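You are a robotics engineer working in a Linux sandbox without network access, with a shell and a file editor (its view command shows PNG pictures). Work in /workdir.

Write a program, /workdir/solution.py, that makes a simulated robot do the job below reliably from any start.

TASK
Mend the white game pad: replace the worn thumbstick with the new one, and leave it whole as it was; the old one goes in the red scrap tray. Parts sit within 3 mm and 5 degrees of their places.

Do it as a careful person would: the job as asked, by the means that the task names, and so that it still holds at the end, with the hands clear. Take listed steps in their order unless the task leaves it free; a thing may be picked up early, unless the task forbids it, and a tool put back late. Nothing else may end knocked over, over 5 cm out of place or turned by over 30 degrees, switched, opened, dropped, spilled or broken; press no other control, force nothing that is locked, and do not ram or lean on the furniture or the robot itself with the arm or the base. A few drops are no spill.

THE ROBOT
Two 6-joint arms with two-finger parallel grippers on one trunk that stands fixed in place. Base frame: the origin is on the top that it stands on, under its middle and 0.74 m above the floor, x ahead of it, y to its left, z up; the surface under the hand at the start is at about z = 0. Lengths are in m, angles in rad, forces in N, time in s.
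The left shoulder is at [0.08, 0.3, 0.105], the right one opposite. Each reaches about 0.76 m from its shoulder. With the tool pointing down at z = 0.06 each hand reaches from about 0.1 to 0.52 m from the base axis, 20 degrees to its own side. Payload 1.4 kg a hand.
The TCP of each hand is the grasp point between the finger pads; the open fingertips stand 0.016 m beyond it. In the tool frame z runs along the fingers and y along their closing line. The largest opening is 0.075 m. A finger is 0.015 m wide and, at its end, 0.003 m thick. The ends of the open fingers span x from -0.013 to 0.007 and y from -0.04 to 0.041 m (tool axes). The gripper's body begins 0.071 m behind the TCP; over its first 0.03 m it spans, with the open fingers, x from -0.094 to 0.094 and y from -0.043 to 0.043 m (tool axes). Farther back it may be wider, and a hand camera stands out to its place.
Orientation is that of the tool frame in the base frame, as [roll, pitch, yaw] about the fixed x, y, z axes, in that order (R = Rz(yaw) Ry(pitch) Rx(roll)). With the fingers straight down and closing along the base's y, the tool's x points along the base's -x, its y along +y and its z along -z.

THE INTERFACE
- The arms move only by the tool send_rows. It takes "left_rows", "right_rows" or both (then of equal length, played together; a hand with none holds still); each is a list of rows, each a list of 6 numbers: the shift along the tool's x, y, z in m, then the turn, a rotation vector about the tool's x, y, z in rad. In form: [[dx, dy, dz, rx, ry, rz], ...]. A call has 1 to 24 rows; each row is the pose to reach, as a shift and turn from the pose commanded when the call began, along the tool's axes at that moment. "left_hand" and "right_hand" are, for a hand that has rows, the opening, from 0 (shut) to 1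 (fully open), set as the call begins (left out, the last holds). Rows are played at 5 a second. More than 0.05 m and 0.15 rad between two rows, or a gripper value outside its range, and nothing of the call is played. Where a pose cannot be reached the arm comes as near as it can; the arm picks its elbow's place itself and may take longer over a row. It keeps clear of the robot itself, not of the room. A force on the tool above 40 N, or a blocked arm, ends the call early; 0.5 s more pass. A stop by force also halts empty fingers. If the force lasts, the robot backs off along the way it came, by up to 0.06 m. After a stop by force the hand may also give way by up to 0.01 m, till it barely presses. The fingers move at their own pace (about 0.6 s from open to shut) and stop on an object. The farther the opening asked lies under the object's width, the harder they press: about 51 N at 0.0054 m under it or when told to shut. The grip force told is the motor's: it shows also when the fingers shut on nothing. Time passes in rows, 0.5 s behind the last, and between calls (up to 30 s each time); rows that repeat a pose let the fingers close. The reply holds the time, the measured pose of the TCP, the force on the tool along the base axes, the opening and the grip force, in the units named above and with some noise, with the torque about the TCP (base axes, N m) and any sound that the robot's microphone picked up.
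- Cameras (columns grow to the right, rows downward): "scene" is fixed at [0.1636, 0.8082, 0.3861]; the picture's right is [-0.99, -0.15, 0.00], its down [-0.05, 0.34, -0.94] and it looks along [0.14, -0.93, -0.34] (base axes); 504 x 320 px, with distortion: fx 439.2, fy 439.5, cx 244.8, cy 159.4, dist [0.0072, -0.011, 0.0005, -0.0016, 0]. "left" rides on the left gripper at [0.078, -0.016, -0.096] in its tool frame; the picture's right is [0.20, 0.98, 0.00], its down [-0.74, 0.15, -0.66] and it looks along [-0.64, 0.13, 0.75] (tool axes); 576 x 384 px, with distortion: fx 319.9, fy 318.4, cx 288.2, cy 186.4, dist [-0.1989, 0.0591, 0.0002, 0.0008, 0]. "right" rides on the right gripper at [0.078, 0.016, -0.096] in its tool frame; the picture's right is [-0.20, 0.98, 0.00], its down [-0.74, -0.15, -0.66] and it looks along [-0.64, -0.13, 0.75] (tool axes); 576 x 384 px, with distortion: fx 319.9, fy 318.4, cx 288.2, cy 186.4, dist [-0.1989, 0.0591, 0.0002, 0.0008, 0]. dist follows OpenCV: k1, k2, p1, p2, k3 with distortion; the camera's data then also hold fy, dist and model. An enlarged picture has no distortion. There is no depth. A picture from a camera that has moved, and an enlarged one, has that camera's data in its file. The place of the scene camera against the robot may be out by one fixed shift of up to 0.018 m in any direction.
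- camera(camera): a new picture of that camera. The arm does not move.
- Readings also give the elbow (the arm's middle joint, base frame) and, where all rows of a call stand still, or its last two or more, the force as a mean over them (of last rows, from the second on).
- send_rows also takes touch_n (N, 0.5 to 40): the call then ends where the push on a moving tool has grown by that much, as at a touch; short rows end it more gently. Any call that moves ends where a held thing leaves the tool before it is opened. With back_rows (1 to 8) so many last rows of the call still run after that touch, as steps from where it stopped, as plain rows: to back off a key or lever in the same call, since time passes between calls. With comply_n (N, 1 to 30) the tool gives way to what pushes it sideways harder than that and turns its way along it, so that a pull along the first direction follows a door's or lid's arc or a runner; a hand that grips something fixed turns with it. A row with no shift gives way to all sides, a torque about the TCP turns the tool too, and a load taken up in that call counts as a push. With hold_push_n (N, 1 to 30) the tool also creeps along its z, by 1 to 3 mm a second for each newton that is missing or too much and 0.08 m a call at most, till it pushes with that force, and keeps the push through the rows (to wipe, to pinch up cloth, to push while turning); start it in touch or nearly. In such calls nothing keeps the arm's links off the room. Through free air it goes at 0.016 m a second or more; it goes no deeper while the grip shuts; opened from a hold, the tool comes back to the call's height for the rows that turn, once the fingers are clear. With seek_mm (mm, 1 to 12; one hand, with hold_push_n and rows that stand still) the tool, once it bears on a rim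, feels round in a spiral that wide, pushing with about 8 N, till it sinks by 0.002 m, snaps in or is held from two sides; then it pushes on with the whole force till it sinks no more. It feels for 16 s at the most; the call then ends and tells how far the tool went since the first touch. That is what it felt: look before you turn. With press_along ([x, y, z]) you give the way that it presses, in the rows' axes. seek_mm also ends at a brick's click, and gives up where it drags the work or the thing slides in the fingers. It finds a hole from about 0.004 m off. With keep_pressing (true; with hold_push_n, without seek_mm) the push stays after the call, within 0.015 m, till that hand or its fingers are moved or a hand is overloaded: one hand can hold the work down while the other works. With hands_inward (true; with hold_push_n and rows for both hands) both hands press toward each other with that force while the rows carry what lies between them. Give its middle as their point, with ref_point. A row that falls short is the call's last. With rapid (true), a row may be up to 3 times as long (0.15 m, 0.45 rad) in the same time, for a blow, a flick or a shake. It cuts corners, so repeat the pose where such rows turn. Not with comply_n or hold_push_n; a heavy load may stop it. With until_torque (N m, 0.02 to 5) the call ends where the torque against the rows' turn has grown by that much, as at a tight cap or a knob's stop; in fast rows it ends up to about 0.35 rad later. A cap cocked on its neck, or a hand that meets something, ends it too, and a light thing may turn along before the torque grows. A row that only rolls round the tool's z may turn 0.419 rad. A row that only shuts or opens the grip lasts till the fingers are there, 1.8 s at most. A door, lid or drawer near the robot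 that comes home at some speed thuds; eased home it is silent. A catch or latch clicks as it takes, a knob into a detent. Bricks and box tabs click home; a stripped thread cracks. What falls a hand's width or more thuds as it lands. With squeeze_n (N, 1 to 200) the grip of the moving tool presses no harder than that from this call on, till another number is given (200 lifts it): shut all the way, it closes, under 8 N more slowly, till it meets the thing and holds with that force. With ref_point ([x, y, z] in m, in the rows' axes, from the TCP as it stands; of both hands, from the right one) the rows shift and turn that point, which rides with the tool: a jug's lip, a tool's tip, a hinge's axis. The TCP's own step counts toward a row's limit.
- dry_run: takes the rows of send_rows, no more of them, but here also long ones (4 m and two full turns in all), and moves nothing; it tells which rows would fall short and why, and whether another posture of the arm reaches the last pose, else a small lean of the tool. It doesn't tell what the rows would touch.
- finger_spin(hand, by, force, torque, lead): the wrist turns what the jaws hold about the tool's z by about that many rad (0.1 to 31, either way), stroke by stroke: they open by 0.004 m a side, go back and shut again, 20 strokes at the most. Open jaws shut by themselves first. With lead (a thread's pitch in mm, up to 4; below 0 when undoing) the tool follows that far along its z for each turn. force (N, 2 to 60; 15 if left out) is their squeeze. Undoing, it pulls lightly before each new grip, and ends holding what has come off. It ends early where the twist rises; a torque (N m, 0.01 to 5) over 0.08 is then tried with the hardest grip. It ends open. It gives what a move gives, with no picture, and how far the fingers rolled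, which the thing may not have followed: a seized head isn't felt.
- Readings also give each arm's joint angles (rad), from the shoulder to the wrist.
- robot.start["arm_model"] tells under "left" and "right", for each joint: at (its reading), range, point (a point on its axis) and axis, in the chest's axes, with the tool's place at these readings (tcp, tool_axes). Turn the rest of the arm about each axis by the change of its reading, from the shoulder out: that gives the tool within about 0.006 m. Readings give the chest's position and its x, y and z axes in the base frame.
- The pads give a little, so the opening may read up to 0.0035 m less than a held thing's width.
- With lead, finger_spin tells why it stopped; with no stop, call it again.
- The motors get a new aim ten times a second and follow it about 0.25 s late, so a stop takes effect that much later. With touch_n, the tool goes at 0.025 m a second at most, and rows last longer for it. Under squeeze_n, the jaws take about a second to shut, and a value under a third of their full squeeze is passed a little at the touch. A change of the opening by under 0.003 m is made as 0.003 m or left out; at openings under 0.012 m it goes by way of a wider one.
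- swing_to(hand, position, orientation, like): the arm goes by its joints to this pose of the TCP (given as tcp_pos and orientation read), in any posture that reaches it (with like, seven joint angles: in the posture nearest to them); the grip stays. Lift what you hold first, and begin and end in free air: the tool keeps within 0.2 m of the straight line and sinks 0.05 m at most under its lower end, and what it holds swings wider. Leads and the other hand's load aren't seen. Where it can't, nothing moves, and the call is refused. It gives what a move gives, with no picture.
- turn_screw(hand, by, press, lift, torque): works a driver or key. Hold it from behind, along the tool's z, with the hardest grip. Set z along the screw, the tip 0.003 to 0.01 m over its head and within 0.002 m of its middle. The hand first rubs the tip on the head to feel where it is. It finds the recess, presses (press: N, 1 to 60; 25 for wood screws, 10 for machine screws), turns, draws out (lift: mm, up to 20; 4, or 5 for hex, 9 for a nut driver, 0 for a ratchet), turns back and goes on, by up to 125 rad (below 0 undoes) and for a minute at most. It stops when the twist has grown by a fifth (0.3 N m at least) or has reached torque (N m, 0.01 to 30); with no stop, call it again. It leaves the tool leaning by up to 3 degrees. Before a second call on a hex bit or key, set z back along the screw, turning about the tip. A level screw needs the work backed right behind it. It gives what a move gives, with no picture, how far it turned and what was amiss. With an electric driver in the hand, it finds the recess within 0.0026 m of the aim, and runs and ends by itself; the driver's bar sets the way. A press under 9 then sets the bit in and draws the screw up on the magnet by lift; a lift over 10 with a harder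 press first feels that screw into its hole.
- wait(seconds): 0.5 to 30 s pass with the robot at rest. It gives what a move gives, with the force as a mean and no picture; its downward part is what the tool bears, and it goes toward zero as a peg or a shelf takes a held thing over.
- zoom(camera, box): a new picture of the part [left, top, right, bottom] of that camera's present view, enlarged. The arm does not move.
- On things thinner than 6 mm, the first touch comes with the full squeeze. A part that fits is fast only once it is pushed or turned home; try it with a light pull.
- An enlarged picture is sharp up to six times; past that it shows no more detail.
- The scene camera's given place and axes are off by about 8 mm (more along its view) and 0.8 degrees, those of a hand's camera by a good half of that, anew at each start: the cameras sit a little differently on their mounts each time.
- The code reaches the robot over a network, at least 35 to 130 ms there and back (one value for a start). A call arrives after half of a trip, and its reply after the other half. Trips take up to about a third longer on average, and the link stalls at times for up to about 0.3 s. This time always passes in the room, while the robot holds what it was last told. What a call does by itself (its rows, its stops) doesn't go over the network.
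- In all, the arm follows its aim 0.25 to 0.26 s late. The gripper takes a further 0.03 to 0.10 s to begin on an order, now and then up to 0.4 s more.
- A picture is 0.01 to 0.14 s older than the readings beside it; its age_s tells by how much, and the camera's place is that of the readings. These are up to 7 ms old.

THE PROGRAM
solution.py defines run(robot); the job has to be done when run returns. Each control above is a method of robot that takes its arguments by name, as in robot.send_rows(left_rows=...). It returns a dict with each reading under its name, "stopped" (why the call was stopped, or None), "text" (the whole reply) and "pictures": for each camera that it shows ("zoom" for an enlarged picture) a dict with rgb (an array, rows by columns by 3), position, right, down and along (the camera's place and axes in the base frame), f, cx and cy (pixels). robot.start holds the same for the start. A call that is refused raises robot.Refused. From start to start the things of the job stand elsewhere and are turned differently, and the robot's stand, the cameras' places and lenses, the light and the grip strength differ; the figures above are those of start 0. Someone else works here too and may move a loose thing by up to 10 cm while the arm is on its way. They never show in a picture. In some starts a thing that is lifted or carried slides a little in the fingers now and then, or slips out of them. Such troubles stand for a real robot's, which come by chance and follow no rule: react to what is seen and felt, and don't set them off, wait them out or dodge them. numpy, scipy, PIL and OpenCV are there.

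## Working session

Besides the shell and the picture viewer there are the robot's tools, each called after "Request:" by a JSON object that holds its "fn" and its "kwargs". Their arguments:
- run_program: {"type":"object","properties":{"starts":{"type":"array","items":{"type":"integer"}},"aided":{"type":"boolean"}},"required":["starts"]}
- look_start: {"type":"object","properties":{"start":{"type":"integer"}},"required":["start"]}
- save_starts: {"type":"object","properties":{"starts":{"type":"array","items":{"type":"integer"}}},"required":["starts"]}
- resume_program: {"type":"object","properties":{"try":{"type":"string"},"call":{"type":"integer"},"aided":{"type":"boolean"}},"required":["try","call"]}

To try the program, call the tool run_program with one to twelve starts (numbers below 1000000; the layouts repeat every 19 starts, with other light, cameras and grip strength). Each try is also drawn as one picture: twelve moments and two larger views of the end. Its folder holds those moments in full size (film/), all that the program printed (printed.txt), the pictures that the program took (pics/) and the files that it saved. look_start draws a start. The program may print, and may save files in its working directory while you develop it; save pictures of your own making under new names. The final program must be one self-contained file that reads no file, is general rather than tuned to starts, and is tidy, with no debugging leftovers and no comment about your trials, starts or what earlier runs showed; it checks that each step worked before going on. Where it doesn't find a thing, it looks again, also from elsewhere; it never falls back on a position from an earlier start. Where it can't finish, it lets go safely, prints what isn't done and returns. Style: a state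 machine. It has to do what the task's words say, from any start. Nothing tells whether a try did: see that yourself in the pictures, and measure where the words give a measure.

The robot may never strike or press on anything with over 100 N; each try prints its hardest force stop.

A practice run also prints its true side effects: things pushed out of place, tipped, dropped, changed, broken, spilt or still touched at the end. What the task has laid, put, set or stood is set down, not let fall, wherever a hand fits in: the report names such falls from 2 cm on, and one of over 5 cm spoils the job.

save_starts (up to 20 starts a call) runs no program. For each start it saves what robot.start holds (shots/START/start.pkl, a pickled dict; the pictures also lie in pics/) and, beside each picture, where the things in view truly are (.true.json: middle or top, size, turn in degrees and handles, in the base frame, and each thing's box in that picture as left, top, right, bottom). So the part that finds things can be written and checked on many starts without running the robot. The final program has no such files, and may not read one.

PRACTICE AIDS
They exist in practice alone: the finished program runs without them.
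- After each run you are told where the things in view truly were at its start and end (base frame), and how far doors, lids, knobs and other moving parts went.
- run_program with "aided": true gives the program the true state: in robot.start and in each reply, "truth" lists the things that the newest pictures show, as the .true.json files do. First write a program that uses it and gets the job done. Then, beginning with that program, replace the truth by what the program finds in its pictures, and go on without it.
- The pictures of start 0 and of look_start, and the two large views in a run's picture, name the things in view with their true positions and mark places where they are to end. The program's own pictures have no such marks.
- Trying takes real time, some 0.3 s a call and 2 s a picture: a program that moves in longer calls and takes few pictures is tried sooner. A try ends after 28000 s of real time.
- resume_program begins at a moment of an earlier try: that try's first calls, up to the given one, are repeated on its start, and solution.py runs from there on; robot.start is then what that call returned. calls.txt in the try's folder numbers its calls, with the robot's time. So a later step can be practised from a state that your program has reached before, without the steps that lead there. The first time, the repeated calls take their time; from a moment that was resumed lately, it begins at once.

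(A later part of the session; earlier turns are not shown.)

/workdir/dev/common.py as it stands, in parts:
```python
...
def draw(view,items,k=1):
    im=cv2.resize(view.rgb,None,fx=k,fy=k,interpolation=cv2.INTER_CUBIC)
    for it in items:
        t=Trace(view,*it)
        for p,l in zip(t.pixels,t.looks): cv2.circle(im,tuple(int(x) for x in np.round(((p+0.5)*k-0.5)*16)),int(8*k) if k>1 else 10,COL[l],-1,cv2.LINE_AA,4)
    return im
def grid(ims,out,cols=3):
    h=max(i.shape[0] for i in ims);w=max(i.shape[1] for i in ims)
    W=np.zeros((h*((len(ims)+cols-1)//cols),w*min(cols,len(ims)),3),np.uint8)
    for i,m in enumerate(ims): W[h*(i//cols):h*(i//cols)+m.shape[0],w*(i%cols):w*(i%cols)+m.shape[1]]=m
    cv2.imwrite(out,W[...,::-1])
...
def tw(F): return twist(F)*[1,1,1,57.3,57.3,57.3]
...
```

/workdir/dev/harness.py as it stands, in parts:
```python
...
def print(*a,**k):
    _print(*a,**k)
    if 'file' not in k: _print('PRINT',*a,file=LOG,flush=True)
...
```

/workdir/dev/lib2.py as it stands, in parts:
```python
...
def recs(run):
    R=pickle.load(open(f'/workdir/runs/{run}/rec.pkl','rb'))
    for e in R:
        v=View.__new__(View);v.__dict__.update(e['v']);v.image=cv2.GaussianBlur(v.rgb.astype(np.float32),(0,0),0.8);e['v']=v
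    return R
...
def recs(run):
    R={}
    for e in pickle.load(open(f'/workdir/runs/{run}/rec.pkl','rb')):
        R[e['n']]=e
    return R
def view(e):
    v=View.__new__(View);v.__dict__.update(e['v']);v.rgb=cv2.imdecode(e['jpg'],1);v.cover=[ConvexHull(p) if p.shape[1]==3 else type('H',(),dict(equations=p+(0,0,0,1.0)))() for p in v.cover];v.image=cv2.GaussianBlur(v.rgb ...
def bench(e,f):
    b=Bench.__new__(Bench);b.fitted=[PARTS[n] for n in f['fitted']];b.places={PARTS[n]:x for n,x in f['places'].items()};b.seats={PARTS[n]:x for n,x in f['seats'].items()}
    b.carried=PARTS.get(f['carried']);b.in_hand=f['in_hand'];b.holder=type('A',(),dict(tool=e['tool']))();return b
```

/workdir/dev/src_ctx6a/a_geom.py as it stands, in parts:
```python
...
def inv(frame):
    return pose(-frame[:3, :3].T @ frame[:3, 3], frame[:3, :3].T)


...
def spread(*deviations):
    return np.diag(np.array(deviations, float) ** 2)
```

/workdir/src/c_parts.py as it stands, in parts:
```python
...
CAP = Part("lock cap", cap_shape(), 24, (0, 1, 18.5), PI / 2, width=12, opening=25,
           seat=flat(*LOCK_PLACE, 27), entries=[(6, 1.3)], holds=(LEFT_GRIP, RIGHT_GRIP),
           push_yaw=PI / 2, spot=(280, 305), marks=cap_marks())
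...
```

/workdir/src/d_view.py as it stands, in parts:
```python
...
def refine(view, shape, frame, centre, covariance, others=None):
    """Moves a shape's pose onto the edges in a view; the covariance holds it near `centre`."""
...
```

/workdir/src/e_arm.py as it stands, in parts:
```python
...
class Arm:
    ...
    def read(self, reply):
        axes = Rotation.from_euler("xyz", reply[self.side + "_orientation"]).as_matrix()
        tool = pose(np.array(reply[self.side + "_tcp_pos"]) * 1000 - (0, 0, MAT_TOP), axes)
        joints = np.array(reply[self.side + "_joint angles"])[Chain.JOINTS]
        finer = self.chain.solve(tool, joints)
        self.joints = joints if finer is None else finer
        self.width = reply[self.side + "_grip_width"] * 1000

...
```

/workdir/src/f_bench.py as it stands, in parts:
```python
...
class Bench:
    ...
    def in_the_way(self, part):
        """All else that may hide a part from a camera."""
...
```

```bash
cd /workdir && cat src/f_bench.py; cat dev/harness.py dev/common.py dev/x_stop.py; ls runs | tail -30
```

```text
# --------------------------------------------------------------------------
# The bench: what stands where, how to find it, and how to get there.
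# --------------------------------------------------------------------------
WORK = flat(320, 70, 0, -35 * DEG)  # both hands reach the pad here
SPARE_ROOM = (215, -65), (445, 335)  # parts may be laid aside between these corners
CLEARANCE, EMPTY_CLEARANCE = 14.0, 24.0  # under a carried part, and under empty fingers
LOOSE = spread(8, 8, 8, 0.15, 0.15, 0.15)
SKY = 1e6 * UP
MOST_LEAN = 35 * DEG  # of a hand near the mat
WEAK_MATCH, GOOD_MATCH, SURE_MATCH = 0.3, 0.45, 0.52
# Where the left hand rests and where it looks from (x, y, yaw); the right one's are mirrored.
REST = (330, 330, 0.0)
LOOKOUTS = [(250, 110, 0.0), (250, 215, 0.0), (330, 140, 0.0), (260, 150, -1.4), (250, 10, 0.0),
            (260, 210, 1.3), (350, 300, 0.0), (370, 240, -1.4), (230, 320, 0.0), (330, 300, 1.4)]


class Bench:
    """The two arms, and the program's belief about the things before them."""

    def __init__(self, robot):
        self.left, self.right = Arm(robot, "left", self.listen), Arm(robot, "right", self.listen)
        self.places = {}  # poses of the things on the mat
        self.askew = set()  # those of them that do not stand flat on it
        self.fitted = [CROSS, DISC, PLATE, CAP, BRACKET, WORN, SOUND]  # what is on the pad
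        self.seats = {part: part.seat for part in self.fitted}
        self.set_worn_side(0)
        self.holder = self.carried = self.in_hand = None  # arm, part, and its pose in the tool's frame
        self.width = 0.0  # of the part, where it is held
        self.pressing = None  # the point of the pad that the right hand holds down
        self.work = WORK
        self.fast = self.push_fits()  # how many push fits are home, by their sounds

    def listen(self, reply):
        heard = "".join(line for line in reply["text"].splitlines() if line.startswith("heard"))
        self.fast += heard.count("snap") - heard.count("pop")
        if reply.get("stopped"):
            for arm in (self.left, self.right):
                arm.halt(reply)

    def push_fits(self):
        return sum(bool(part.holds) for part in self.fitted)

    def set_worn_side(self, side):
        self.seats[WORN] = self.seats[NEW] = flat(*STICK_PLACES[side], 14)
        self.seats[SOUND] = flat(*STICK_PLACES[1 - side], 14)

    def place_of(self, part):
        return self.places[PAD] @ self.seats[part] if part in self.fitted else self.places[part]

    def over_pad(self, point, margin=0.0):
        """Whether a point lies over the part of the pad that the face plate covers."""
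        return PAD in self.places and PLATE.gaps(self.places[PAD], [point])[0] <= margin

    def shape_of(self, part, without=None):
        if part is not PAD:
            return part.shape
        return sum((p.shape.placed(self.seats[p]) for p in self.fitted if p is not without), PAD.shape)

    def in_the_way(self, part):
        """All else that may hide a part from a camera."""
        shape = Shape()
        for other, frame in self.places.items():
            if other is not part and not (other is PAD and part in self.fitted):
                shape += self.shape_of(other).placed(frame, hiding_only=True)
        if part in self.fitted:
            shape += self.shape_of(PAD, without=part).placed(self.places[PAD], hiding_only=True)
        if self.carried not in (None, part):
            shape += self.shape_of(self.carried).placed(self.holder.tool @ self.in_hand, hiding_only=True)
        return shape

    # ---- seeing ----

    def match(self, view, part, guess, covariance, reach, turn):
        """The best fit of a part near a guess."""
        shape, others = self.shape_of(part), self.in_the_way(part)
        fit = refine(view, shape, guess, guess, covariance, others)
        if fit.score < 0.6:
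            eye, depths = view.camera[:3, 3], (0.93, 1, 1.07) if reach > 10 else (1,)
            steps = 20 * np.arange(-int(reach / 20 + 0.3), int(reach / 20 + 0.3) + 1)
            points = [guess[:3, 3] + (x, y, 0) for x in steps for y in steps if np.hypot(x, y) < reach + 6]
            yaws = np.linspace(-turn, turn, 2 * int(turn / 0.1 + 0.5) + 1) if turn > 0.05 else (0,)
            frames = [pose(eye + depth * (point - eye), rot(yaw * UP) @ guess[:3, :3])
                      for point in points for depth in depths for yaw in yaws]
            starts = search(view, shape, frames, min(reach, 15), others, shrink=4 if reach > 10 else 3)
            fit = best([fit] + [refine(view, shape, s, guess, covariance, others) for s in starts])
        return fit

    def pore_over(self, view, part, guess, reach, most_turn, most_tilt, step):
        """The best fits of a part that may be shifted, turned and tilted from a guess; no two of them alike."""
        eye, middle, others = view.camera[:3, 3], apply(guess, part.middle), self.in_the_way(part)
        most_turn = min(most_turn, PI / part.folds) if part.folds <= 4 else 0
        turns = [guess[:3, :3] @ turn for turn in attitudes(most_turn, most_tilt, step)]
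        frames = [pose(eye + depth * (middle - eye) - turn @ part.middle, turn)
                  for turn in turns for depth in np.exp(0.3 * min(step, 0.3) * np.arange(-2, 3))]
        fits = [Fit(frame, None) for frame in [guess] + search(view, part.marked, frames, reach, keep=40)]
        for keep in (12, 6):
            fits = [refine(view, part.marked, fit.frame, fit.frame, LOOSE, others) for fit in fits]
            fits = [fit for fit in fits if -12 < part.lowest(fit.frame) < 62]
            fits.sort(key=lambda fit: -fit.proof)
            fits = [fit for i, fit in enumerate(fits)
                    if all(distance(fit.frame, better.frame)[0] > 2 for better in fits[:i])][:keep]
        return fits

    def trace_askew(self, part, guess, arm, reach=8.0):
        """Looks for a part that lies askew near a guess; the best fit."""
        view = arm.picture(apply(guess, part.corners(reach)))
        fit = refine(view, part.marked, guess, guess, LOOSE, self.in_the_way(part))
        for _ in range(2):
            if fit.proof < 0.72:
                fit = max([fit] + self.pore_over(view, part, guess, reach, 0.1, 0.3, 0.1), key=lambda f: f.proof)
                guess = fit.frame
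        # Its distance is less sure than that it is not in the mat.
        ray = fit.frame[:3, 3] - view.camera[:3, 3]
        fit.frame = shifted(fit.frame, ray / ray[2] * np.clip(-part.lowest(fit.frame), 0, 5))
        return fit

    def sight(self, arm, part, guess, reach=6.0, turn=0.04, sure=False):
        """Looks for a thing near a guess; its pose, or None."""
        if part in self.askew:
            fit = self.trace_askew(part, guess, arm, reach)
            return fit.frame if fit.proof > GOOD_MATCH else None
        view = arm.picture(apply(guess, part.corners(0.7 * reach)))
        covariance = arm.expect(guess, reach / 2, turn)
        fit = self.match(view, part, guess, covariance, reach, turn)
        least = WEAK_MATCH if reach < 8 and distance(guess, fit.frame)[0] < 2 else GOOD_MATCH
        if fit.score < least or fit.share < 0.07 or (sure and fit.proof < SURE_MATCH):
            return None
        # The tray's plain outline is too vague to correct the arm by.
        return levelled(fit.frame if part is TRAY else arm.learn(fit, guess, covariance), guess[2, 3])

    def glance(self, arm, part, reach=40.0, turn=0.12):
        """Renews the place of a thing; tells whether it was seen."""
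        frame = self.sight(arm, part, self.places[part], reach, turn)
        if frame is not None:
            self.places[part] = frame
        return frame is not None

    def follow(self, arm, part, reach=6.0, turn=0.04):
        """Renews the place of a thing that should not have gone far."""
        if not any(self.glance(arm, part, reach * wider, turn * wider) for wider in (1, 3)):
            raise Trouble(f"the {part.name} is not where it was")
        return self.places[part]

    def scan(self, arm, part):
        """Looks for a thing anywhere in the hand's present view; its pose, or None."""
        view, size = arm.picture(), np.linalg.norm(part.high - part.low)
        tiles = np.array([(x, y, 0.0) for x in range(170, 520, 45) for y in range(-340, 450, 45)])
        local = apply(inv(view.camera), tiles)
        tiles = tiles[view.spans(local, -10) & (np.linalg.norm(local, axis=1) < 400)]
        yaws = np.arange(0, 2 * PI / part.folds, 0.175 if size > 60 else 0.27)
        frames = [flat(*tile, yaw) for tile in tiles for yaw in yaws]
        tried = []
        for frame in search(view, self.shape_of(part), frames, 26, self.in_the_way(part),
                            shrink=4 if size > 100 else 2, keep=40):
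            guess = flat(*view.on_level(view.pixels(frame[:3, 3]), 0), yaw_of(frame))
            taken = any(thing.gaps(place, [guess[:3, 3]])[0] == 0 for thing, place in self.places.items()
                        if thing is not PAD) or self.over_pad(guess[:3, 3])
            if len(tried) < 4 and not taken and all(distance(guess, t)[0] > 12 for t in tried):
                tried.append(guess)
                found = self.sight(arm, part, guess, 14, 0.2 if size > 60 else PI / part.folds, sure=True)
                if found is not None:
                    return found
        return None

    def lookouts(self, near, arms):
        """Takes a hand to one lookout after the other, beginning near a pose; yields its arm there."""
        lookouts = [(arm, self.mirrored(arm, place, 130)) for place in LOOKOUTS for arm in arms]
        lookouts.sort(key=lambda item: np.linalg.norm(apply(item[1], (-40, 0, 146))[:2] - near[:2, 3]))
        for arm, lookout in lookouts:
            self.make_way_for(arm)
            self.travel(arm, lookout, opening=None if self.holder else 75)
            yield arm

    def hunt(self, part, near):
        """Looks all over the mat for a thing that stands on it; tells whether it was found."""
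        self.forget(part)
        for arm in self.lookouts(near, [self.holder] if self.holder else [self.left, self.right]):
            frame = self.scan(arm, part)
            if frame is not None:
                turn = yaw_of(frame) - yaw_of(near)
                self.places[part] = frame @ flat(0, 0, 0, wrap(turn, 2 * PI / part.folds) - turn)
                return True
        return False

    def look_around(self, part, near, most_turn, most_tilt):
        """Looks from three sides for a part that has fallen; tells whether it was found."""
        arm = self.left if near[1, 3] > -60 else self.right
        self.make_way_for(arm)
        self.forget(part)
        for side in (0, 1.1, -1.1):
            lookout = pointing_down((*near[:2, 3], 112), yaw_of(WORK) * (arm is self.left) + side) @ pose((20, 0, 0))
            self.travel(arm, lookout, opening=75)
            self.glance(arm, PAD)
            view = arm.picture(apply(levelled(near, 15), part.corners(35)))
            guess = levelled(near, 25 - part.middle[2])
            rough = self.pore_over(view, part, guess, 50, most_turn, most_tilt, 0.25 if part.long else 0.33)
            fit = max((self.trace_askew(part, f.frame, arm) for f in rough[:3] if f.proof > WEAK_MATCH),
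                      key=lambda f: f.proof, default=Fit(None, None))
            if fit.proof > SURE_MATCH:
                frame = None
                if tilt_of(fit.frame) < (0.07 if part.long else 0.2) and fit.frame[2, 3] < 9:
                    guess = flat(*view.on_level(view.pixels(fit.frame[:3, 3]), 0), yaw_of(fit.frame))
                    frame = self.sight(arm, part, guess, sure=True)
                if frame is None:
                    frame = fit.frame
                    self.askew.add(part)
                self.places[part] = frame
                return True
        return False

    def forget(self, part):
        self.places.pop(part, None)
        self.askew.discard(part)

    def check_grip(self):
        """Renews the pose of the carried part in the hand, where it may have slid downwards."""
        arm, part = self.holder, self.carried
        if not self.grips(arm):
            raise Trouble(f"the {part.name} has slipped out of the fingers")
        guess = arm.tool @ self.in_hand
        view = arm.picture(np.vstack([apply(shifted(guess, z * UP), part.corners(3)) for z in (0, -6)]))
        axes = np.kron(np.eye(2), self.in_hand[:3, :3])
        covariance = axes.T @ spread(0.6, 0.5, 1.5, 0.02, 0.05, 0.02) @ axes
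        fit = refine(view, self.shape_of(part), guess, guess, covariance, self.in_the_way(part))
        for slide, turn in ((3, 0), (8, 0.1), (14, 0)):
            if fit.score < 0.55:
                slid = self.match(view, part, shifted(guess, -slide * UP), 9 * covariance, 8, turn)
                risen = slid.frame[2, 3] - guess[2, 3]
                if slid.score > max(fit.score + 0.1, GOOD_MATCH) and risen < (3.5 if slid.score > 0.85 else 1.5):
                    fit = slid
        if fit.score < WEAK_MATCH:
            raise Trouble(f"the {part.name} is not in the fingers as it should be")
        if fit.score > GOOD_MATCH:
            self.in_hand = inv(arm.tool) @ fit.frame

    def grips(self, arm):
        return abs(arm.width - self.width) < 2.5

    def off_seat(self, arm, part):
        """How far a fitted part is seen to be from its seat: (mm aside, mm up, rad)."""
        seat = self.place_of(part)
        view = arm.picture(apply(seat, part.corners(6)))
        fit = self.match(view, part, seat, spread(0.7, 0.7, 3, 0.05, 0.05, 0.08), 6, 0)
        off = twist(inv(seat) @ fit.frame) if fit.score > GOOD_MATCH else np.full(6, np.inf)
        return np.array([np.hypot(*off[:2]), off[2], np.linalg.norm(off[3:])])

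    # ---- getting about ----

    @staticmethod
    def mirrored(arm, place, height):
        side = 1 if arm.side == "left" else -1
        return pointing_down((place[0], side * place[1], height), side * place[2])

    def headroom(self, points):
        """How far these points could sink before one of them is level with the mat or with a thing near it."""
        floor = np.zeros(len(points))
        for thing, frame in self.places.items():
            top = apply(frame, thing.corners())[:, 2].max()
            floor = np.maximum(floor, top * (thing.gaps(frame, points) < 20))
        return (points[:, 2] - floor).min()

    def travel(self, arm, target, opening=None):
        """Takes a hand, and what it carries, over whatever stands between, to above the target."""
        if not arm.aim_known:
            arm.go(shifted(arm.tool, 8 * UP))
            arm.resync()
        start, points, clearance = arm.tool, hand_points(max(arm.width, opening or 0)), EMPTY_CLEARANCE
        if arm is self.holder:
            load = np.vstack([self.carried.plan(), self.carried.corners()])
            points, clearance = np.vstack([points, apply(self.in_hand, load)]), CLEARANCE
        # The hand turns the way that its wrist allows, which need not be the short one.
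< truncated lines 272-276 >
...(shift / 25, (turn + abs(swing)) / 0.11)) + 2):
            tool = between(start, unturned, share)
            poses.append(pose(tool[:3, 3], rot(share * swing * UP) @ tool[:3, :3]))
        heights = [tool[2, 3] - self.headroom(apply(tool, points)) + clearance for tool in poses]
        for i, tool in enumerate(poses):
            height = max(heights[max(i - 1, 0):i + 2])
            tool[2, 3] = height if arm is self.holder and 0 < i < len(poses) - 1 else max(height, tool[2, 3])
        if poses[0][2, 3] > start[2, 3] + 5:
            arm.go(poses[0])
        arm.go(*poses[1:], step=40, opening=opening)

    def rest(self, arm):
        if arm is self.right:
            self.let_pad_go()
        target = self.mirrored(arm, REST, 120)
        if distance(arm.tool, target)[0] > 40:
            self.travel(arm, target)

    def make_way_for(self, arm):
        if arm is self.right:
            self.let_pad_go()
            self.rest(self.left)
        elif self.pressing is None:
            self.rest(self.right)

    def is_clear(self, part, frame):
        """Whether a part would stand clear of everything else, and of the work place."""
        others = [(thing, place) for thing, place in self.places.items() if thing is not part]
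        if part is not PAD:
            others.append((PAD, self.work))
        return all(thing.gaps(place, apply(frame, part.footprint())).min() > 16
                   and part.gaps(frame, apply(place, thing.footprint())).min() > 16 for thing, place in others)

    def free_spots(self, part, near, yaws):
        """Poses in which a part would stand clear, the nearest first."""
        (left, low), (right, high) = SPARE_ROOM
        spots = [tuple(near)] + list(itertools.product(range(left, right, 15), range(low, high, 15)))
        for spot, yaw in itertools.product(sorted(spots, key=lambda s: np.linalg.norm(np.subtract(s, near))), yaws):
            points = apply(flat(*spot, 0, yaw), part.footprint())
            inside = np.all((points[:, :2] > (left - 5, low - 5)) & (points[:, :2] < (right + 5, high + 5)))
            if inside and self.is_clear(part, flat(*spot, 0, yaw)):
                yield flat(*spot, 0, yaw)

    def hand_fits(self, part, frame, grasp, width, opening=None):
        """Whether the hand can be at a part without meeting anything; with an opening, also come down around it."""
        tool, gaps = frame @ grasp, np.linspace(width, (opening or width) + 2, 3)
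        swept = apply(tool, np.vstack([hand_points(gap) for gap in gaps]))
        if swept[:, 2].min() < 0.3 or self.in_the_way(part).hides(swept - 0.5 * UP, SKY).any():
            return False
        return not (opening and part.shape.placed(frame, hiding_only=True).hides(apply(tool, hand_points(opening - 2)), SKY).any())

    def pinch_for(self, part):
        """The best (arm, grasp, width, opening) for a part that lies askew or hemmed in, or None."""
        frame, options = self.places[part], []
        for (pinch, width), pitch in itertools.product(part.pinches(), np.arange(0, 360, 8) * DEG):
            tips = pinch @ pose(rotation=rot((0, pitch, 0)))
            before, after = lean_of(frame @ tips), lean_of(tips)  # as it lies, and with the part upright
            if before < MOST_LEAN + 0.02:
                cost = 0.5 * before + after + 2 * max(after - MOST_LEAN, 0) + abs(pinch[0, 3]) / 150
                options += [(cost - depth / 20 - gap / 100, tips @ pose((0, 0, depth - FINGER_LENGTH)), width, gap)
                            for depth in (7, 5, 3, 1, -1) for gap in (14, 8)]
        options.sort(key=lambda option: option[0])
        for arm in (self.left, self.right):
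            for _, grasp, width, gap in options[:3000]:
                if self.hand_fits(part, frame, grasp, width, width + gap) and arm.reaches(frame @ grasp, 0.1):
                    return arm, grasp, width, width + gap
        return None

    def righted(self, spot):
        """The pose in which the carried part can be left at a spot, as upright as the hand can lean."""
        tool = spot @ inv(self.in_hand)
        back = rot(unit(np.cross(UP, tool[:3, 2])) * max(lean_of(tool) - MOST_LEAN, 0))
        frame = pose(apply(spot, self.carried.middle) - back @ spot[:3, :3] @ self.carried.middle, back @ spot[:3, :3])
        hand = apply(frame @ inv(self.in_hand), hand_points(self.width))
        return shifted(frame, -min(hand[:, 2].min(), self.carried.lowest(frame)) * UP)

    # ---- pressing with shut fingers ----

    def poise(self, arm, target, gap, tolerance):
        """Brings the tool to `gap` over a pose in the pad's frame, so that a dip will take it there."""
        for attempt in range(8):
            arm.land(arm.dipped(arm.nearly(self.places[PAD] @ target), -gap))
            aim = self.follow(arm, PAD) @ target
            above = arm.tool[2, 3] - aim[2, 3]
            miss = arm.chain.forward(arm.dipped(arm.links, above))[:2, 3] - aim[:2, 3]
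            if np.linalg.norm(miss) < tolerance * (1 + 0.15 * attempt):
                return above
        raise Trouble(f"the {arm.side} fingertips do not get into place")

    @staticmethod
    def leaning(hold, up=0.0, back=0.0):
        """The right tool in the pad's frame, leaning away over the grips, with its tip at a hold."""
        axes = rot(PI / 2 * UP) @ rot((0, -hold[3], 0)) @ pointing_down((0, 0, 0))[:3, :3] @ rot(-PI / 2 * UP)
        return pose(np.add(hold[:3], (0, -back, up)) - FINGER_LENGTH * axes[:, 2], axes)

    def hold_pad_down(self, hold):
        """Presses on the pad with the right hand's shut fingers."""
        arm = self.right
        self.make_way_for(arm)
        if not arm.aim_known:
            arm.resync()
        arm.go(*(self.places[PAD] @ self.leaning((0,) + hold[1:], *off) for off in ((70, 110), (45, 35))), opening=0)
        self.pressing = hold
        self.follow(arm, PAD, 20, 0.08)
        arm.go(*(self.places[PAD] @ self.leaning(hold, *off) for off in ((40, 30), (14, 5))))
        self.follow(arm, PAD, 8)
        arm.dip(self.poise(arm, self.leaning(hold), 5, 2.5) + 2)
        self.bear_down(self.places[PAD] @ self.leaning(hold))

    def bear_down(self, target):
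        self.right.strain(self.right.links, (-2, -4.5, -7, -10, -10))
        if distance(target, self.right.tool)[0] > 10:
            raise Trouble("the right fingers have slid off the game pad")

    def let_pad_go(self):
        if self.pressing is not None:
            arm, self.pressing = self.right, None
            arm.strain(arm.links, (-6, -3, 0))
            away = self.places[PAD][:3, :3] @ (0, -1, 0)
            arm.go(shifted(arm.tool, 25 * UP + 10 * away), shifted(arm.tool, 65 * UP + 110 * away))
# ---------------- development harness (not part of the final program) ----------------
import os
PARTS={p.name:p for p in (CROSS,DISC,PLATE,CAP,BRACKET,WORN,SOUND,NEW,PAD,TRAY)}
REC=[];LOG=open('log.txt','w')
def log(*a): print(*a,file=LOG,flush=True)
class Counted:
    def __init__(s,r): s.r=r;s.n=0;s.start=r.start;s.Refused=r.Refused;s.last=r.start;s.truth=r.start.get('truth')
    def __getattr__(s,k):
        f=getattr(s.r,k)
        def g(**kw):
            s.n+=1;r=f(**kw)
            if 'time' in r: s.last=r
            if 'truth' in r: s.truth=r['truth']
            h=[x for x in r['text'].split('\n') if x.startswith('heard') or 'reach' in x]
            if h or r.get('stopped'): log('     call',s.n,k,h,r.get('stopped'))
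            return r
        return g
class Pk(pickle.Pickler):
    def persistent_id(s,o):
        if isinstance(o,Part): return ('part',o.name)
        if isinstance(o,Arm): return ('arm',o.side)
class Up(pickle.Unpickler):
    def persistent_load(s,i): return PARTS[i[1]] if i[0]=='part' else getattr(s.m,i[1])
def save(m,state):
    n=m.left.robot.n
    arms={a.side:{k:(v.__dict__ if k=='chain' else v) for k,v in a.__dict__.items() if k not in('robot','listener')} for a in (m.left,m.right)}
    with open('ck.pkl','ab') as f: Pk(f).dump((n,state,arms,m.__dict__))
def load(robot,run,call):
    m=Mender.__new__(Mender);m.left=Arm.__new__(Arm);m.right=Arm.__new__(Arm);m.left.side='left';m.right.side='right';got=None
    f=open(f'/workdir/runs/{run}/ck.pkl','rb')
    while got is None:
        u=Up(f);u.m=m;c=u.load()
        if c[0]==call: got=c
    n,state,arms,d=got;m.__dict__.update(dict(askew=set(),states=0,**(dict(width=d['steps'][0][0].width,opening=d['steps'][0][0].opening))));m.__dict__.update(d);robot.n=n
    for a in (m.left,m.right):
        a.__dict__.update(arms[a.side]);a.robot=robot;a.listener=m.listen;a.chain=Chain.__new__(Chain);a.chain.__dict__.update(arms[a.side]['chain'])
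    return m,state
def wrap_(cls,name,after=None,before=None):
    f=getattr(cls,name)
    def g(s,*a,**k):
        if before: before(s,*a,**k)
        r=f(s,*a,**k)
        if after: after(s,r,*a,**k)
        return r
    setattr(cls,name,g)
T0=time.time()
for _n in [n for n in dir(Mender) if n.startswith('state_')]:
    def _b(s,_n=_n):
        save(s,_n[6:]);log('[%d] %s'%(s.left.robot.n,_n[6:].upper()),(s.part.name,s.goal) if s.steps else '','t=%.0f real=%.0f'%(s.left.robot.last['time'],time.time()-T0))
    wrap_(Mender,_n,before=_b)
def _pic(s,v,*a,**k):
    v.rec=dict(n=s.robot.n,side=s.side,jpg=cv2.imencode('.jpg',v.rgb,[1,97])[1],v={k:([b.points for b in x] if k=='cover' else x) for k,x in v.__dict__.items() if k not in('rgb','image')},tool=s.tool,mount=s.mount,width=s.width,fits=[],truth=s.robot.truth)
    REC.append(v.rec)
wrap_(Arm,'picture',_pic)
def _match(s,fit,view,part,guess,*a):
    view.rec['fits'].append(dict(part=part.name,frame=fit.frame,guess=guess,score=fit.score,fitted=[p.name for p in s.fitted],carried=s.carried and s.carried.name,in_hand=s.in_hand,places={p.name:f for p,f in s.places.items()},seats={p.name:f for p,f in s.seats.items()}))
    log('   #%d'%view.rec['n'],view.rec['side'][0],part.name.split()[-1],'%.2f'%fit.score,'len %d'%(100*fit.share),'d',tw(inv(guess)@fit.frame).round(1))
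wrap_(Bench,'match',_match)
wrap_(Arm,'calibrate',lambda s,f:log('   calib #%d'%s.robot.n,s.side,'%.2f'%LASTBEST[0].score,tw(LASTBEST[0].frame).round(1)))
LASTBEST=[None];_best=best
def best(f):
    LASTBEST[0]=_best(f);return LASTBEST[0]
def _go(s,r,*t,**k):
    d=s.tool[:3,3]-t[-1][:3,3]
    GO.append((s.robot.n,s.side,d,t[-1][:3,3],s.sag,s.friction))
    if np.abs(d).max()>6: log('   go',s.side,d.round(1))
GO=[];PL=[]
wrap_(Arm,'go',_go)
wrap_(Arm,'follow',lambda s,r,path,*a:PL.append((s.robot.n,s.side,len(path),r,s.aim,s.joints,path[-1]-s.links)))
def _cg(s,r): log('   INHAND',s.carried.name.split()[-1],'%.2f'%LASTFIT[0].score,tw(inv(s._ih)@s.in_hand).round(1))
wrap_(Bench,'check_grip',_cg,lambda s:setattr(s,'_ih',s.in_hand))
LASTFIT=[None];_refine=refine
def refine(*a,**k):
    LASTFIT[0]=_refine(*a,**k);return LASTFIT[0]
def _F(s): return np.array(s.robot.last[s.side+'_contact_force'])
wrap_(Arm,'land',lambda s,r,links,*a,**k:log('   land',tw(inv(s.chain.forward(links))@s.tool).round(1),'lead',((s.sag-np.sign(RUN_UP)*s.friction)*1000).round()))
wrap_(Arm,'dip',lambda s,r,d:log('   dip',round(d,1),'z %.1f'%s.tool[2,3],_F(s)),lambda s,d:log('   from z %.1f'%s.tool[2,3]))
wrap_(Arm,'strain',lambda s,r,l,f:log('   strain',s.side,np.round(f[-1],1),tw(inv(s.chain.forward(l))@s.tool).round(1),_F(s)))
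wrap_(Arm,'grip',lambda s,r,*a:log('   grip',a,'w %.1f'%s.width))
wrap_(Mender,'measure',lambda s,r:log('   MEASURE',tw(s.carried_off_seat()).round(1)))
wrap_(Bench,'off_seat',lambda s,r,arm,p:log('   OFF',p.name,(r*(1,1,57.3)).round(1)))
wrap_(Mender,'state_plan_pinch',lambda s,r:log('   pinch',s.arm.side,'part',fl(s.places[s.part]).round(1),'grasp',s.grasp[:3,3].round(1),'lean %.0f %.0f'%(lean_of(s.places[s.part]@s.grasp)/DEG,lean_of(s.grasp)/DEG),s.width,s.opening))
wrap_(Mender,'state_unload',lambda s,r:r!='locate' and log('   unload to',fl(s.target).round(1),r))
def _po(s,r,view,part,*a):
    for f in r[:1]: view.rec['fits'].append(dict(part=part.name,frame=f.frame,guess=f.frame,score=f.score,fitted=[p.name for p in s.fitted],carried=None,in_hand=s.in_hand,places={p.name:f for p,f in s.places.items()},seats={p.name:f for p,f in s.seats.items()}))
    log('   PORE #%d'%view.rec['n'],*['%.2f %s'%(f.proof,fl(f.frame).round(1)) for f in r[:3]])
wrap_(Bench,"trace_askew",lambda s,r,part,g,*a:log("   ASKEW #%d %.2f"%(s.left.robot.n,r.proof),fl(r.frame).round(1),"d",tw(inv(g)@r.frame).round(1)))
wrap_(Bench,'pore_over',_po)
wrap_(Mender,'state_plan',lambda s,r:r in('find','steady') and log('   way',s.arm.side,fl(s.place_of(s.part)).round(),'->',fl(s.target).round(),s.last_leg))
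_print=print
def print(*a,**k):
    _print(*a,**k)
    if 'file' not in k: _print('PRINT',*a,file=LOG,flush=True)
def run(robot):
    robot=Counted(robot)
    try:
        if 'RESUME' in globals():
            def when(r): return next(float(l.split()[1]) for l in open(f'/workdir/runs/{r[0]}/calls.txt') if l.split()[0]==str(r[1]))
            r=min(RESUME,key=lambda r:abs(when(r)-robot.start['time']));log('resumed',r)
            m,state=load(robot,*r)
            if 'main' in globals(): main(m,state)
            else: m.run(state)
        elif 'main' in globals(): main(robot)
        else: Mender(robot).run()
    finally: pickle.dump(REC,open('rec.pkl','wb'));pickle.dump((GO,PL),open('go.pkl','wb'))
import pickle,time
np.set_printoptions(precision=2,suppress=True,linewidth=200)
COL=[(255,0,255),(255,0,0),(0,255,0),(255,128,0),(0,0,255),(255,255,0),(0,255,255),(255,255,255),(0,255,255)]
def draw(view,items,k=1):
    im=cv2.resize(view.rgb,None,fx=k,fy=k,interpolation=cv2.INTER_CUBIC)
    for it in items:
        t=Trace(view,*it)
        for p,l in zip(t.pixels,t.looks): cv2.circle(im,tuple(int(x) for x in np.round(((p+0.5)*k-0.5)*16)),int(8*k) if k>1 else 10,COL[l],-1,cv2.LINE_AA,4)
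    return im
def grid(ims,out,cols=3):
    h=max(i.shape[0] for i in ims);w=max(i.shape[1] for i in ims)
    W=np.zeros((h*((len(ims)+cols-1)//cols),w*min(cols,len(ims)),3),np.uint8)
    for i,m in enumerate(ims): W[h*(i//cols):h*(i//cols)+m.shape[0],w*(i%cols):w*(i%cols)+m.shape[1]]=m
    cv2.imwrite(out,W[...,::-1])
def truth(r,name):
    t=r['truth']
    if isinstance(t,dict): t=t['things']
    return [x for x in t if x['name']==name and 'centre' in x]
def tw(F): return twist(F)*[1,1,1,57.3,57.3,57.3]
def fl(F): return np.r_[F[:3,3],yaw_of(F)/DEG,tilt_of(F)/DEG]
def main(m,state):
    nxt=Mender.state_next
    def stop(s):
        part,goal=s.steps[0];r=nxt(s)
        return None if (part,goal) in ((CAP,ON_SEAT),(WORN,IN_TRAY)) else r
    Mender.state_next=stop
    m.run(state)
042_start33
042_start34
042_start39
042_start47
042_start48
042_start49
042_start51
042_start52
042_start53
042_start54
042_start55
042_start56
043_start52
044_start54
045_start52
046_start54
047_start54
048_start54
049_start19
049_start20
049_start21
049_start23
049_start29
049_start30
049_start34
049_start40
049_start41
049_start43
049_start44
049_start45
```

```bash
cd /workdir && cat dev/lg.py dev/sum.py dev/ed.py; grep -n "Trouble" runs/049_start43/log.txt runs/049_start29/log.txt runs/049_start45/log.txt | cut -c1-200; python3 dev/lg.py 049_start29 325 348 -v | cut -c1-170
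```

```text
# usage: lg.py RUN [from [to]] : condensed log;  -v = full
import sys,re,glob
v='-v' in sys.argv;a=[x for x in sys.argv[1:] if x!='-v']
run=sorted(glob.glob(f'/workdir/runs/{a[0]}*/log.txt'))
lo=int(a[1]) if len(a)>1 else 0;hi=int(a[2]) if len(a)>2 else 10**9
for f in run:
    print(f.split('/')[-2]);n=0;out='';cnt={}
    def flush():
        global out,cnt
        if out: print(out,' '.join(f'{k}x{c}' for k,c in cnt.items()))
        out='';cnt={}
    for l in open(f):
        l=re.sub(r'\s+',' ',l.strip()).replace('[ ','[').replace(' ]',']')
        m=re.match(r'\[(\d+)\] (\w+) (?:\(\'(.*?)\', \'(.*?)\'\))?',l) or None
        k=re.match(r'#(\d+)',l)
        if m: n=int(m[1])
        elif k: n=int(k[1])
        if not lo<=n<=hi: continue
        if v: print(re.sub(r" \('.*?'\)| real=\d+",'',l) if m and m[2]!='PLAN' else l);continue
        if m:
            if m[2]=='PLAN': flush();out=f'[{n}] {m[3]} {m[4]}:'
            elif m[2] in('FIT','PRESS','RECOVER','GRASP','CARRY'): out+=f' {m[2][0].lower() if m[2]!="RECOVER" else "RECOVER"}{n}'
        elif k:
            sc=float(re.search(r' (-?\d\.\d\d) len',l)[1])
            if sc<0.55: out+=f' (#{n} {l.split()[2]} {sc})'
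        elif l.startswith('land'): cnt['land']=cnt.get('land',0)+1
        elif l.startswith('PRINT Trouble') or l.startswith('PRINT Not') or l.startswith('OFF') or l.startswith('call') and 'pop' not in l: out+=' <'+l[:140]+'>'
    flush()
# usage: sum.py RUN : one line per try + troubles
import sys,re,glob
for f in sorted(glob.glob(f'/workdir/runs/{sys.argv[1]}*/log.txt')):
    L=open(f).read().split('\n');n=0;step='';out=[];lands=0;low=[]
    for l in L:
        m=re.match(r"\[(\d+)\] (\w+) (?:\('(.*?)', '(.*?)'\))?",l)
        if m: n=int(m[1]);step=(m[3] or '').split(' ')[-1]+'/'+(m[4] or '')[-4:];st=m[2];last=l
        k=re.match(r' +#(\d+) (\w) (\w+) (\S+) len (\d+)',l)
        if k and float(k[4])<0.55: low.append(f'{k[1]}{k[3][:3]}:{k[4][1:]}')
        lands+=l.startswith('   land')
        if l.startswith('PRINT Trouble') : out.append(f'  [{n}] {step} {l[23:170]}')
        if 'pop' in l and st!='PULL' or 'thud' in l or ('snap' in l and st!='PRESS' and 'heard' in l): out.append(f'  [{n}] {step} {st} {l.strip()[:70]}')
    print(f.split('/')[-2],re.sub(r" \(.*\)",'',last),'lands',lands,'low',' '.join(low[:14]),len(low))
    for o in out: print(o)
def sub(f,a,b,n=1):
    import glob
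    f=glob.glob(f'/workdir/src/{f}_*.py')[0] if len(f)==1 else f
    s=open(f).read();assert a in s,(f,a);open(f,'w').write(s.replace(a,b,n))
def cut(f,a,b,new):
    import glob
    p=glob.glob(f'/workdir/src/{f}_*.py')[0];s=open(p).read();i=s.index(a);j=s.index(b,i);open(p,'w').write(s[:i]+new+s[j:])
runs/049_start43/log.txt:341:PRINT Trouble in state 'grasp': the fingers do not get into place around the stick bracket
runs/049_start29/log.txt:395:PRINT Trouble in state 'fit': the lock cap is not in the fingers as it should be
049_start29
#325 l thumbstick 0.78 len 56 d [0. 0.1 0.1 0.1 -0. -0.4]
OFF sound thumbstick [0.1 0.1 0.4]
[325] NEXT t=517
PRINT Done: sound thumbstick checked
[325] PLAN ('new thumbstick', 'checked') t=517 real=743
[325] REVIEW t=517
#327 l pad 0.68 len 94 d [0.9 -0.1 -0.2 -0.1 0. 0.]
#328 l thumbstick 0.85 len 56 d [-0.2 0. 0. 0.1 0. -0.2]
OFF new thumbstick [0.2 0. 0.2]
[328] NEXT t=520
PRINT Done: new thumbstick checked
[328] PLAN ('lock cap', 'onto its seat') t=520 real=747
way left [276. 303. 0. -35. 0.] -> [329. 79. 27. -35. 0.] True
[328] FIND t=520
#330 l cap 0.97 len 100 d [-3.7 2.3 -3.8 -0.5 0.6 0.1]
[330] GRASP t=525
land [0.6 1.5 -0.6 -0.4 0.1 0.] lead [-13. 27. 9. -25. -23. -17.]
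#332 l cap 0.95 len 100 d [0.6 -1. 1.1 -0.1 0. -0.]
grip (0, 45) w 11.9
[334] CARRY t=532
#337 l pad 0.68 len 91 d [3.7 0.8 2.8 0.3 -0.6 -0.2]
INHAND cap 0.98 [-0.3 0.1 0.6 -0.4 -0.1 0.]
[338] FIT t=537
land [-0.2 -1. -0.1 0.1 0.2 -0.] lead [-12. 26. 11. -24. -22. -16.]
land [0.3 -0.3 0.1 0. -0.3 -0.2] lead [-14. 26. 11. -24. -24. -19.]
INHAND cap 0.97 [0. -0.1 0.2 0.5 0. -0.]
#342 l pad 0.70 len 88 d [0.7 -0.3 0.4 0. -0. 0.1]
MEASURE [0.8 -0. 9.2 0.8 -0.9 0.1]
from z 53.4
dip 13.7 z 43.7 [-1.6 0.8 4.6]
#344 l cap 0.00 len 0 d [-0.1 -0. -0.1 0.1 -0. -0.]
#344 l cap 0.00 len 0 d [0.3 0. -0.3 -0.1 0.1 0.]
#344 l cap 0.00 len 0 d [0. 0. 0. 0. 0. 0.]
PRINT Trouble in state 'fit': the lock cap is not in the fingers as it should be
[344] RECOVER t=546
[344] UNLOAD t=546
call 346 send_rows ['heard: snap'] None
grip (25,) w 24.8
[347] LOCATE t=550
[347] INSPECT t=550
#348 l pad 0.70 len 88 d [-0.5 -0.1 -0.8 -0. 0.2 -0.1]
```

```bash
cd /workdir && python3 dev/rec2.py 2 1 049_29:341 049_29:344 049_45:341 049_45:338; python3 dev/lg.py 049_start45 333 346 -v | cut -c1-170; cat dev/rec2.py dev/lib2.py
```

```text
049_start45
#335 l pad 0.72 len 88 d [0.7 0.3 -0. 0. -0.1 0.1]
MEASURE [0.7 -0.2 10.4 0.2 -0.9 -0.3]
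land [-0.7 0. -0.1 -0.1 0. 0.] lead [-12. 23. 14. -22. -19. -14.]
land [0. 0.6 0.2 0.1 0.2 -0.] lead [-12. 25. 12. -20. -17. -13.]
INHAND cap 0.98 [0. -0. 0.1 0.2 0. -0.]
#339 l pad 0.70 len 88 d [-0. -0. -0.1 -0. 0. -0.1]
MEASURE [0.5 -0. 9.5 0. -1. 0.1]
from z 52.8
dip 13.7 z 43.5 [-3. 0.6 4.6]
#341 l cap 0.03 len 3 d [0. -0. -0.1 0. 0. -0.]
#341 l cap 0.03 len 3 d [-0. 0.1 0.5 -0.2 -0. 0.]
#341 l cap 0.00 len 0 d [0. 0. 0. 0. 0. 0.]
INHAND cap 0.00 [0. -0. 0. 0.1 0. -0.]
#342 l pad 0.72 len 86 d [0.2 -0.2 0.2 0. -0. 0.1]
MEASURE [-0.1 0.1 -0. -0.1 0.3 0.2]
[342] RELEASE t=537
strain left 0 [0.3 0.1 0.6 -0.1 0.1 0.1] [-1.6 2.2 -0.5]
grip (25,) w 24.8
[346] INSPECT t=543
# usage: rec2.py cols scale run:call[r] ...
exec(open('/workdir/dev/lib2.py').read())
cols=int(sys.argv[1]);k=float(sys.argv[2]);ims=[];C={}
for a in sys.argv[3:]:
    run,a=a.split(':');run=[os.path.basename(p) for p in glob.glob(f'/workdir/runs/{run.replace("_","_start")}')][0]
    if run not in C: C[run]=recs(run)
    R=C[run];n=int(a.rstrip('r'));n=min(R,key=lambda x:abs(x-n));e=R[n];v=view(e);it=[];t=''
    for f in e['fits'][:0 if a[-1]=='r' else None]:
        b=bench(e,f);p=PARTS[f['part']];it.append((b.shape_of(p),f['frame'],b.in_the_way(p)));t+=' %s %.2f'%(p.name.split()[-1],f['score'])
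    m=draw(v,it,k).copy();cv2.putText(m,f"{run[9:]}:{n}{t}",(4,16),0,0.55,(255,0,0),2);ims.append(m)
grid(ims,'/workdir/dev/m.png',cols)
import pickle,json,sys,time,glob,os
for f in sorted(glob.glob('/workdir/src/[a-z]_*.py'))+['/workdir/dev/common.py']: exec(open(f).read())
def start(n): return pickle.load(open(f'/workdir/shots/{n}/start.pkl','rb'))
def chain(side,n=0):
    s=start(n);return Chain(s['arm_model'][side],s['chest position'])
def recs(run):
    R=pickle.load(open(f'/workdir/runs/{run}/rec.pkl','rb'))
    for e in R:
        v=View.__new__(View);v.__dict__.update(e['v']);v.image=cv2.GaussianBlur(v.rgb.astype(np.float32),(0,0),0.8);e['v']=v
    return R
def ortho(v,F,z,ext=(-100,100,-95,45),k=4,step=10):
    xs=np.arange(ext[0],ext[1],1/k);ys=np.arange(ext[3],ext[2],-1/k)
    X,Y=np.meshgrid(xs,ys);P=apply(F,np.stack([X,Y,X*0+z],-1))
    im=cv2.remap(v.rgb,v.pixels(P).astype(np.float32),None,cv2.INTER_CUBIC)
    im=(255*(im/255.)**0.6).astype(np.uint8)
    for x in range(int(np.ceil(ext[0]/step))*step,ext[1],step):
        for y in range(int(np.ceil(ext[2]/step))*step,ext[3],step):
            cv2.circle(im,(int((x-ext[0])*k),int((ext[3]-y)*k)),2 if x%50==0 and y%50==0 else 1,(255,0,0),-1)
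    return im
def bundle(P,free,items,reaches=(8,8,5,5,3,3,2,2),psig=1.5,verbose=True):
    """items: list of dict(views, build(P)->Shape, frame, others)"""
    P=dict(P);P00=dict(P)
    for reach in reaches:
        cache={}
        def get(b):
            if b not in cache:
                S=b(P);D=[]
                for k in free:
                    for eps in (1e-3,-1e-3):
                        Q=dict(P);Q[k]+=eps;S2=b(Q)
                        if len(S2.edges)==len(S.edges): break
                    D.append((S2.edges[:,:3]-S.edges[:,:3])/eps if len(S2.edges)==len(S.edges) else 0*S.edges[:,:3])
                cache[b]=(S,np.array(D))
            return cache[b]
        n=len(free);N=n+6*len(items);blocks=[]
        for i,it in enumerate(items):
            for v in it['views']:
                S,D=get(getattr(v,'build',None) or it['build'])
                t=Trace(v,S,it['frame'],it.get('others'))
                if len(t.index)<3: continue
                o,c=t.measure(reach);J=t.jacobian(it['frame'])
                A=np.zeros((len(o),N));A[:,n+6*i:n+6*i+6]=J
                A[:,:n]=np.einsum('knc,nc->nk',D[:,t.index],J[:,:3])
                blocks.append((A,o,c*t.lengths/12))
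        A=np.vstack([b[0] for b in blocks]);o=np.hstack([b[1] for b in blocks]);c=np.hstack([b[2] for b in blocks])
        x=np.zeros(N);pr=np.r_[np.full(n,1/psig**2),np.hstack([1/np.array(it.get('sigma',[10,10,10,.1,.1,.1]))**2 for it in items])]
        for sc in (0.6,0.45,0.3,0.3):
            w=c/(1+((o-A@x)/(sc*reach))**2)**2/(0.3*reach)**2
            H=A.T@(A*w[:,None])+np.diag(pr);x=np.linalg.solve(H,A.T@(o*w))
        for j,k in enumerate(free): P[k]=max(P[k]+x[j],0.1) if k[-1] in 'f' else P[k]+x[j]
        for i,it in enumerate(items): it['frame']=it['frame']@from_twist(x[n+6*i:n+6*i+6])
    sd=np.sqrt(np.diag(np.linalg.inv(H)))
    if verbose: print(' '.join(f'{k}={P[k]:.2f}({sd[j]:.2f})' for j,k in enumerate(free)),'medres',np.median(np.abs(o-A@x)[c>0.1]))
    return P
PARTS={p.name:p for p in (CROSS,DISC,PLATE,CAP,BRACKET,WORN,SOUND,NEW,PAD,TRAY)}
def recs(run):
    R={}
    for e in pickle.load(open(f'/workdir/runs/{run}/rec.pkl','rb')):
        R[e['n']]=e
    return R
def view(e):
    v=View.__new__(View);v.__dict__.update(e['v']);v.rgb=cv2.imdecode(e['jpg'],1);v.cover=[ConvexHull(p) if p.shape[1]==3 else type('H',(),dict(equations=p+(0,0,0,1.0)))() for p in v.cover];v.image=cv2.GaussianBlur(v.rgb.astype(np.float32),(0,0),0.8);return v
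def bench(e,f):
    b=Bench.__new__(Bench);b.fitted=[PARTS[n] for n in f['fitted']];b.places={PARTS[n]:x for n,x in f['places'].items()};b.seats={PARTS[n]:x for n,x in f['seats'].items()}
    b.carried=PARTS.get(f['carried']);b.in_hand=f['in_hand'];b.holder=type('A',(),dict(tool=e['tool']))();return b
```

View /workdir/dev/m.png

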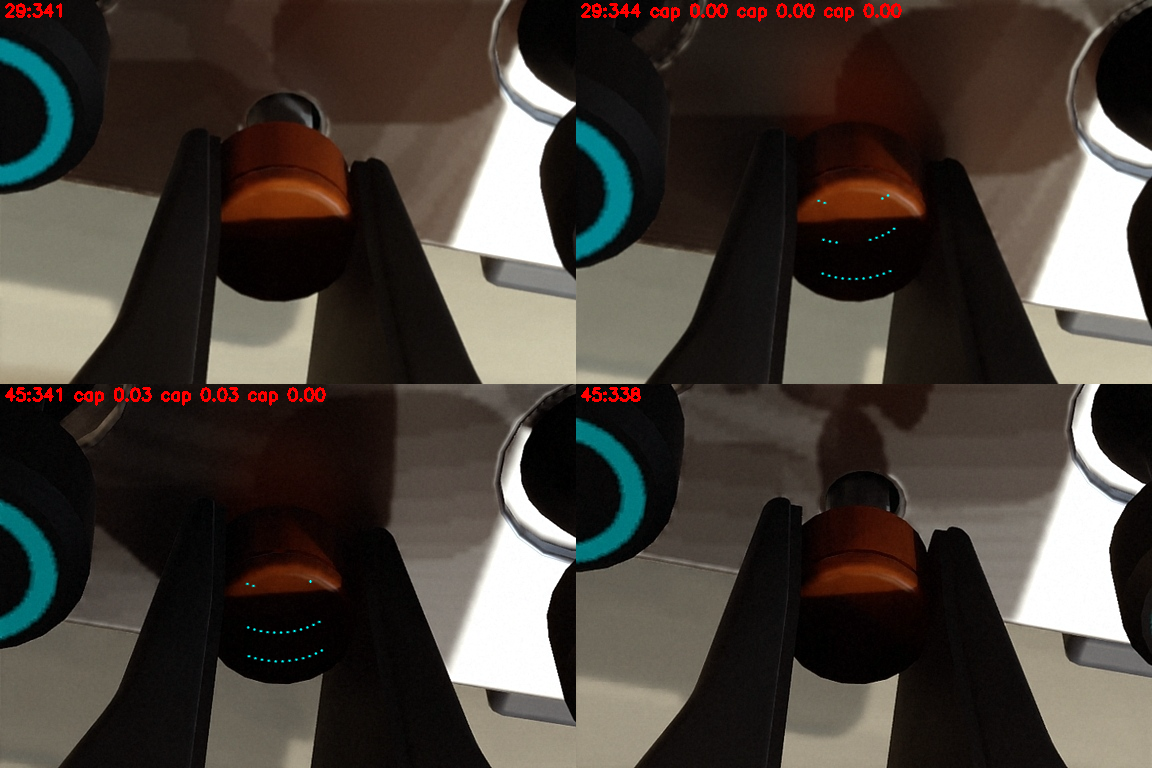

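```bash
cd /workdir && cat > dev/t50.py <<'E'
exec(open('/workdir/dev/lib2.py').read())
ims=[]
for run,n in (('049_start29',344),('049_start45',341)):
    R=recs(run);e=R[n];v=view(e);f=e['fits'][0];b=bench(e,f)
    guess=e['tool']@f['in_hand'];axes=np.kron(np.eye(2),f['in_hand'][:3,:3])
    cov=axes.T@spread(0.6,0.5,1.5,0.02,0.05,0.02)@axes
    for oth in (b.in_the_way(CAP),None):
        fit=refine(v,CAP.shape,guess,guess,cov,oth);print(run,fit.score,fit.share,tw(inv(guess)@fit.frame))
        ims.append(draw(v,[(CAP.shape,fit.frame,oth)]))
grid(ims,'dev/m.png',2)
E
python3 dev/t50.py
```

```text
049_start29 0.0 0.0 [0. 0. 0. 0. 0. 0.]
049_start29 0.5921761502739844 0.20079860562939378 [ 0.01 -0.05  0.08  0.11  0.   -0.  ]
049_start45 0.4825047436993656 0.19985843108156795 [ 0.01 -0.02  0.03  0.09  0.01 -0.  ]
049_start45 0.4825047436993656 0.19985843108156795 [ 0.01 -0.02  0.03  0.09  0.01 -0.  ]
```

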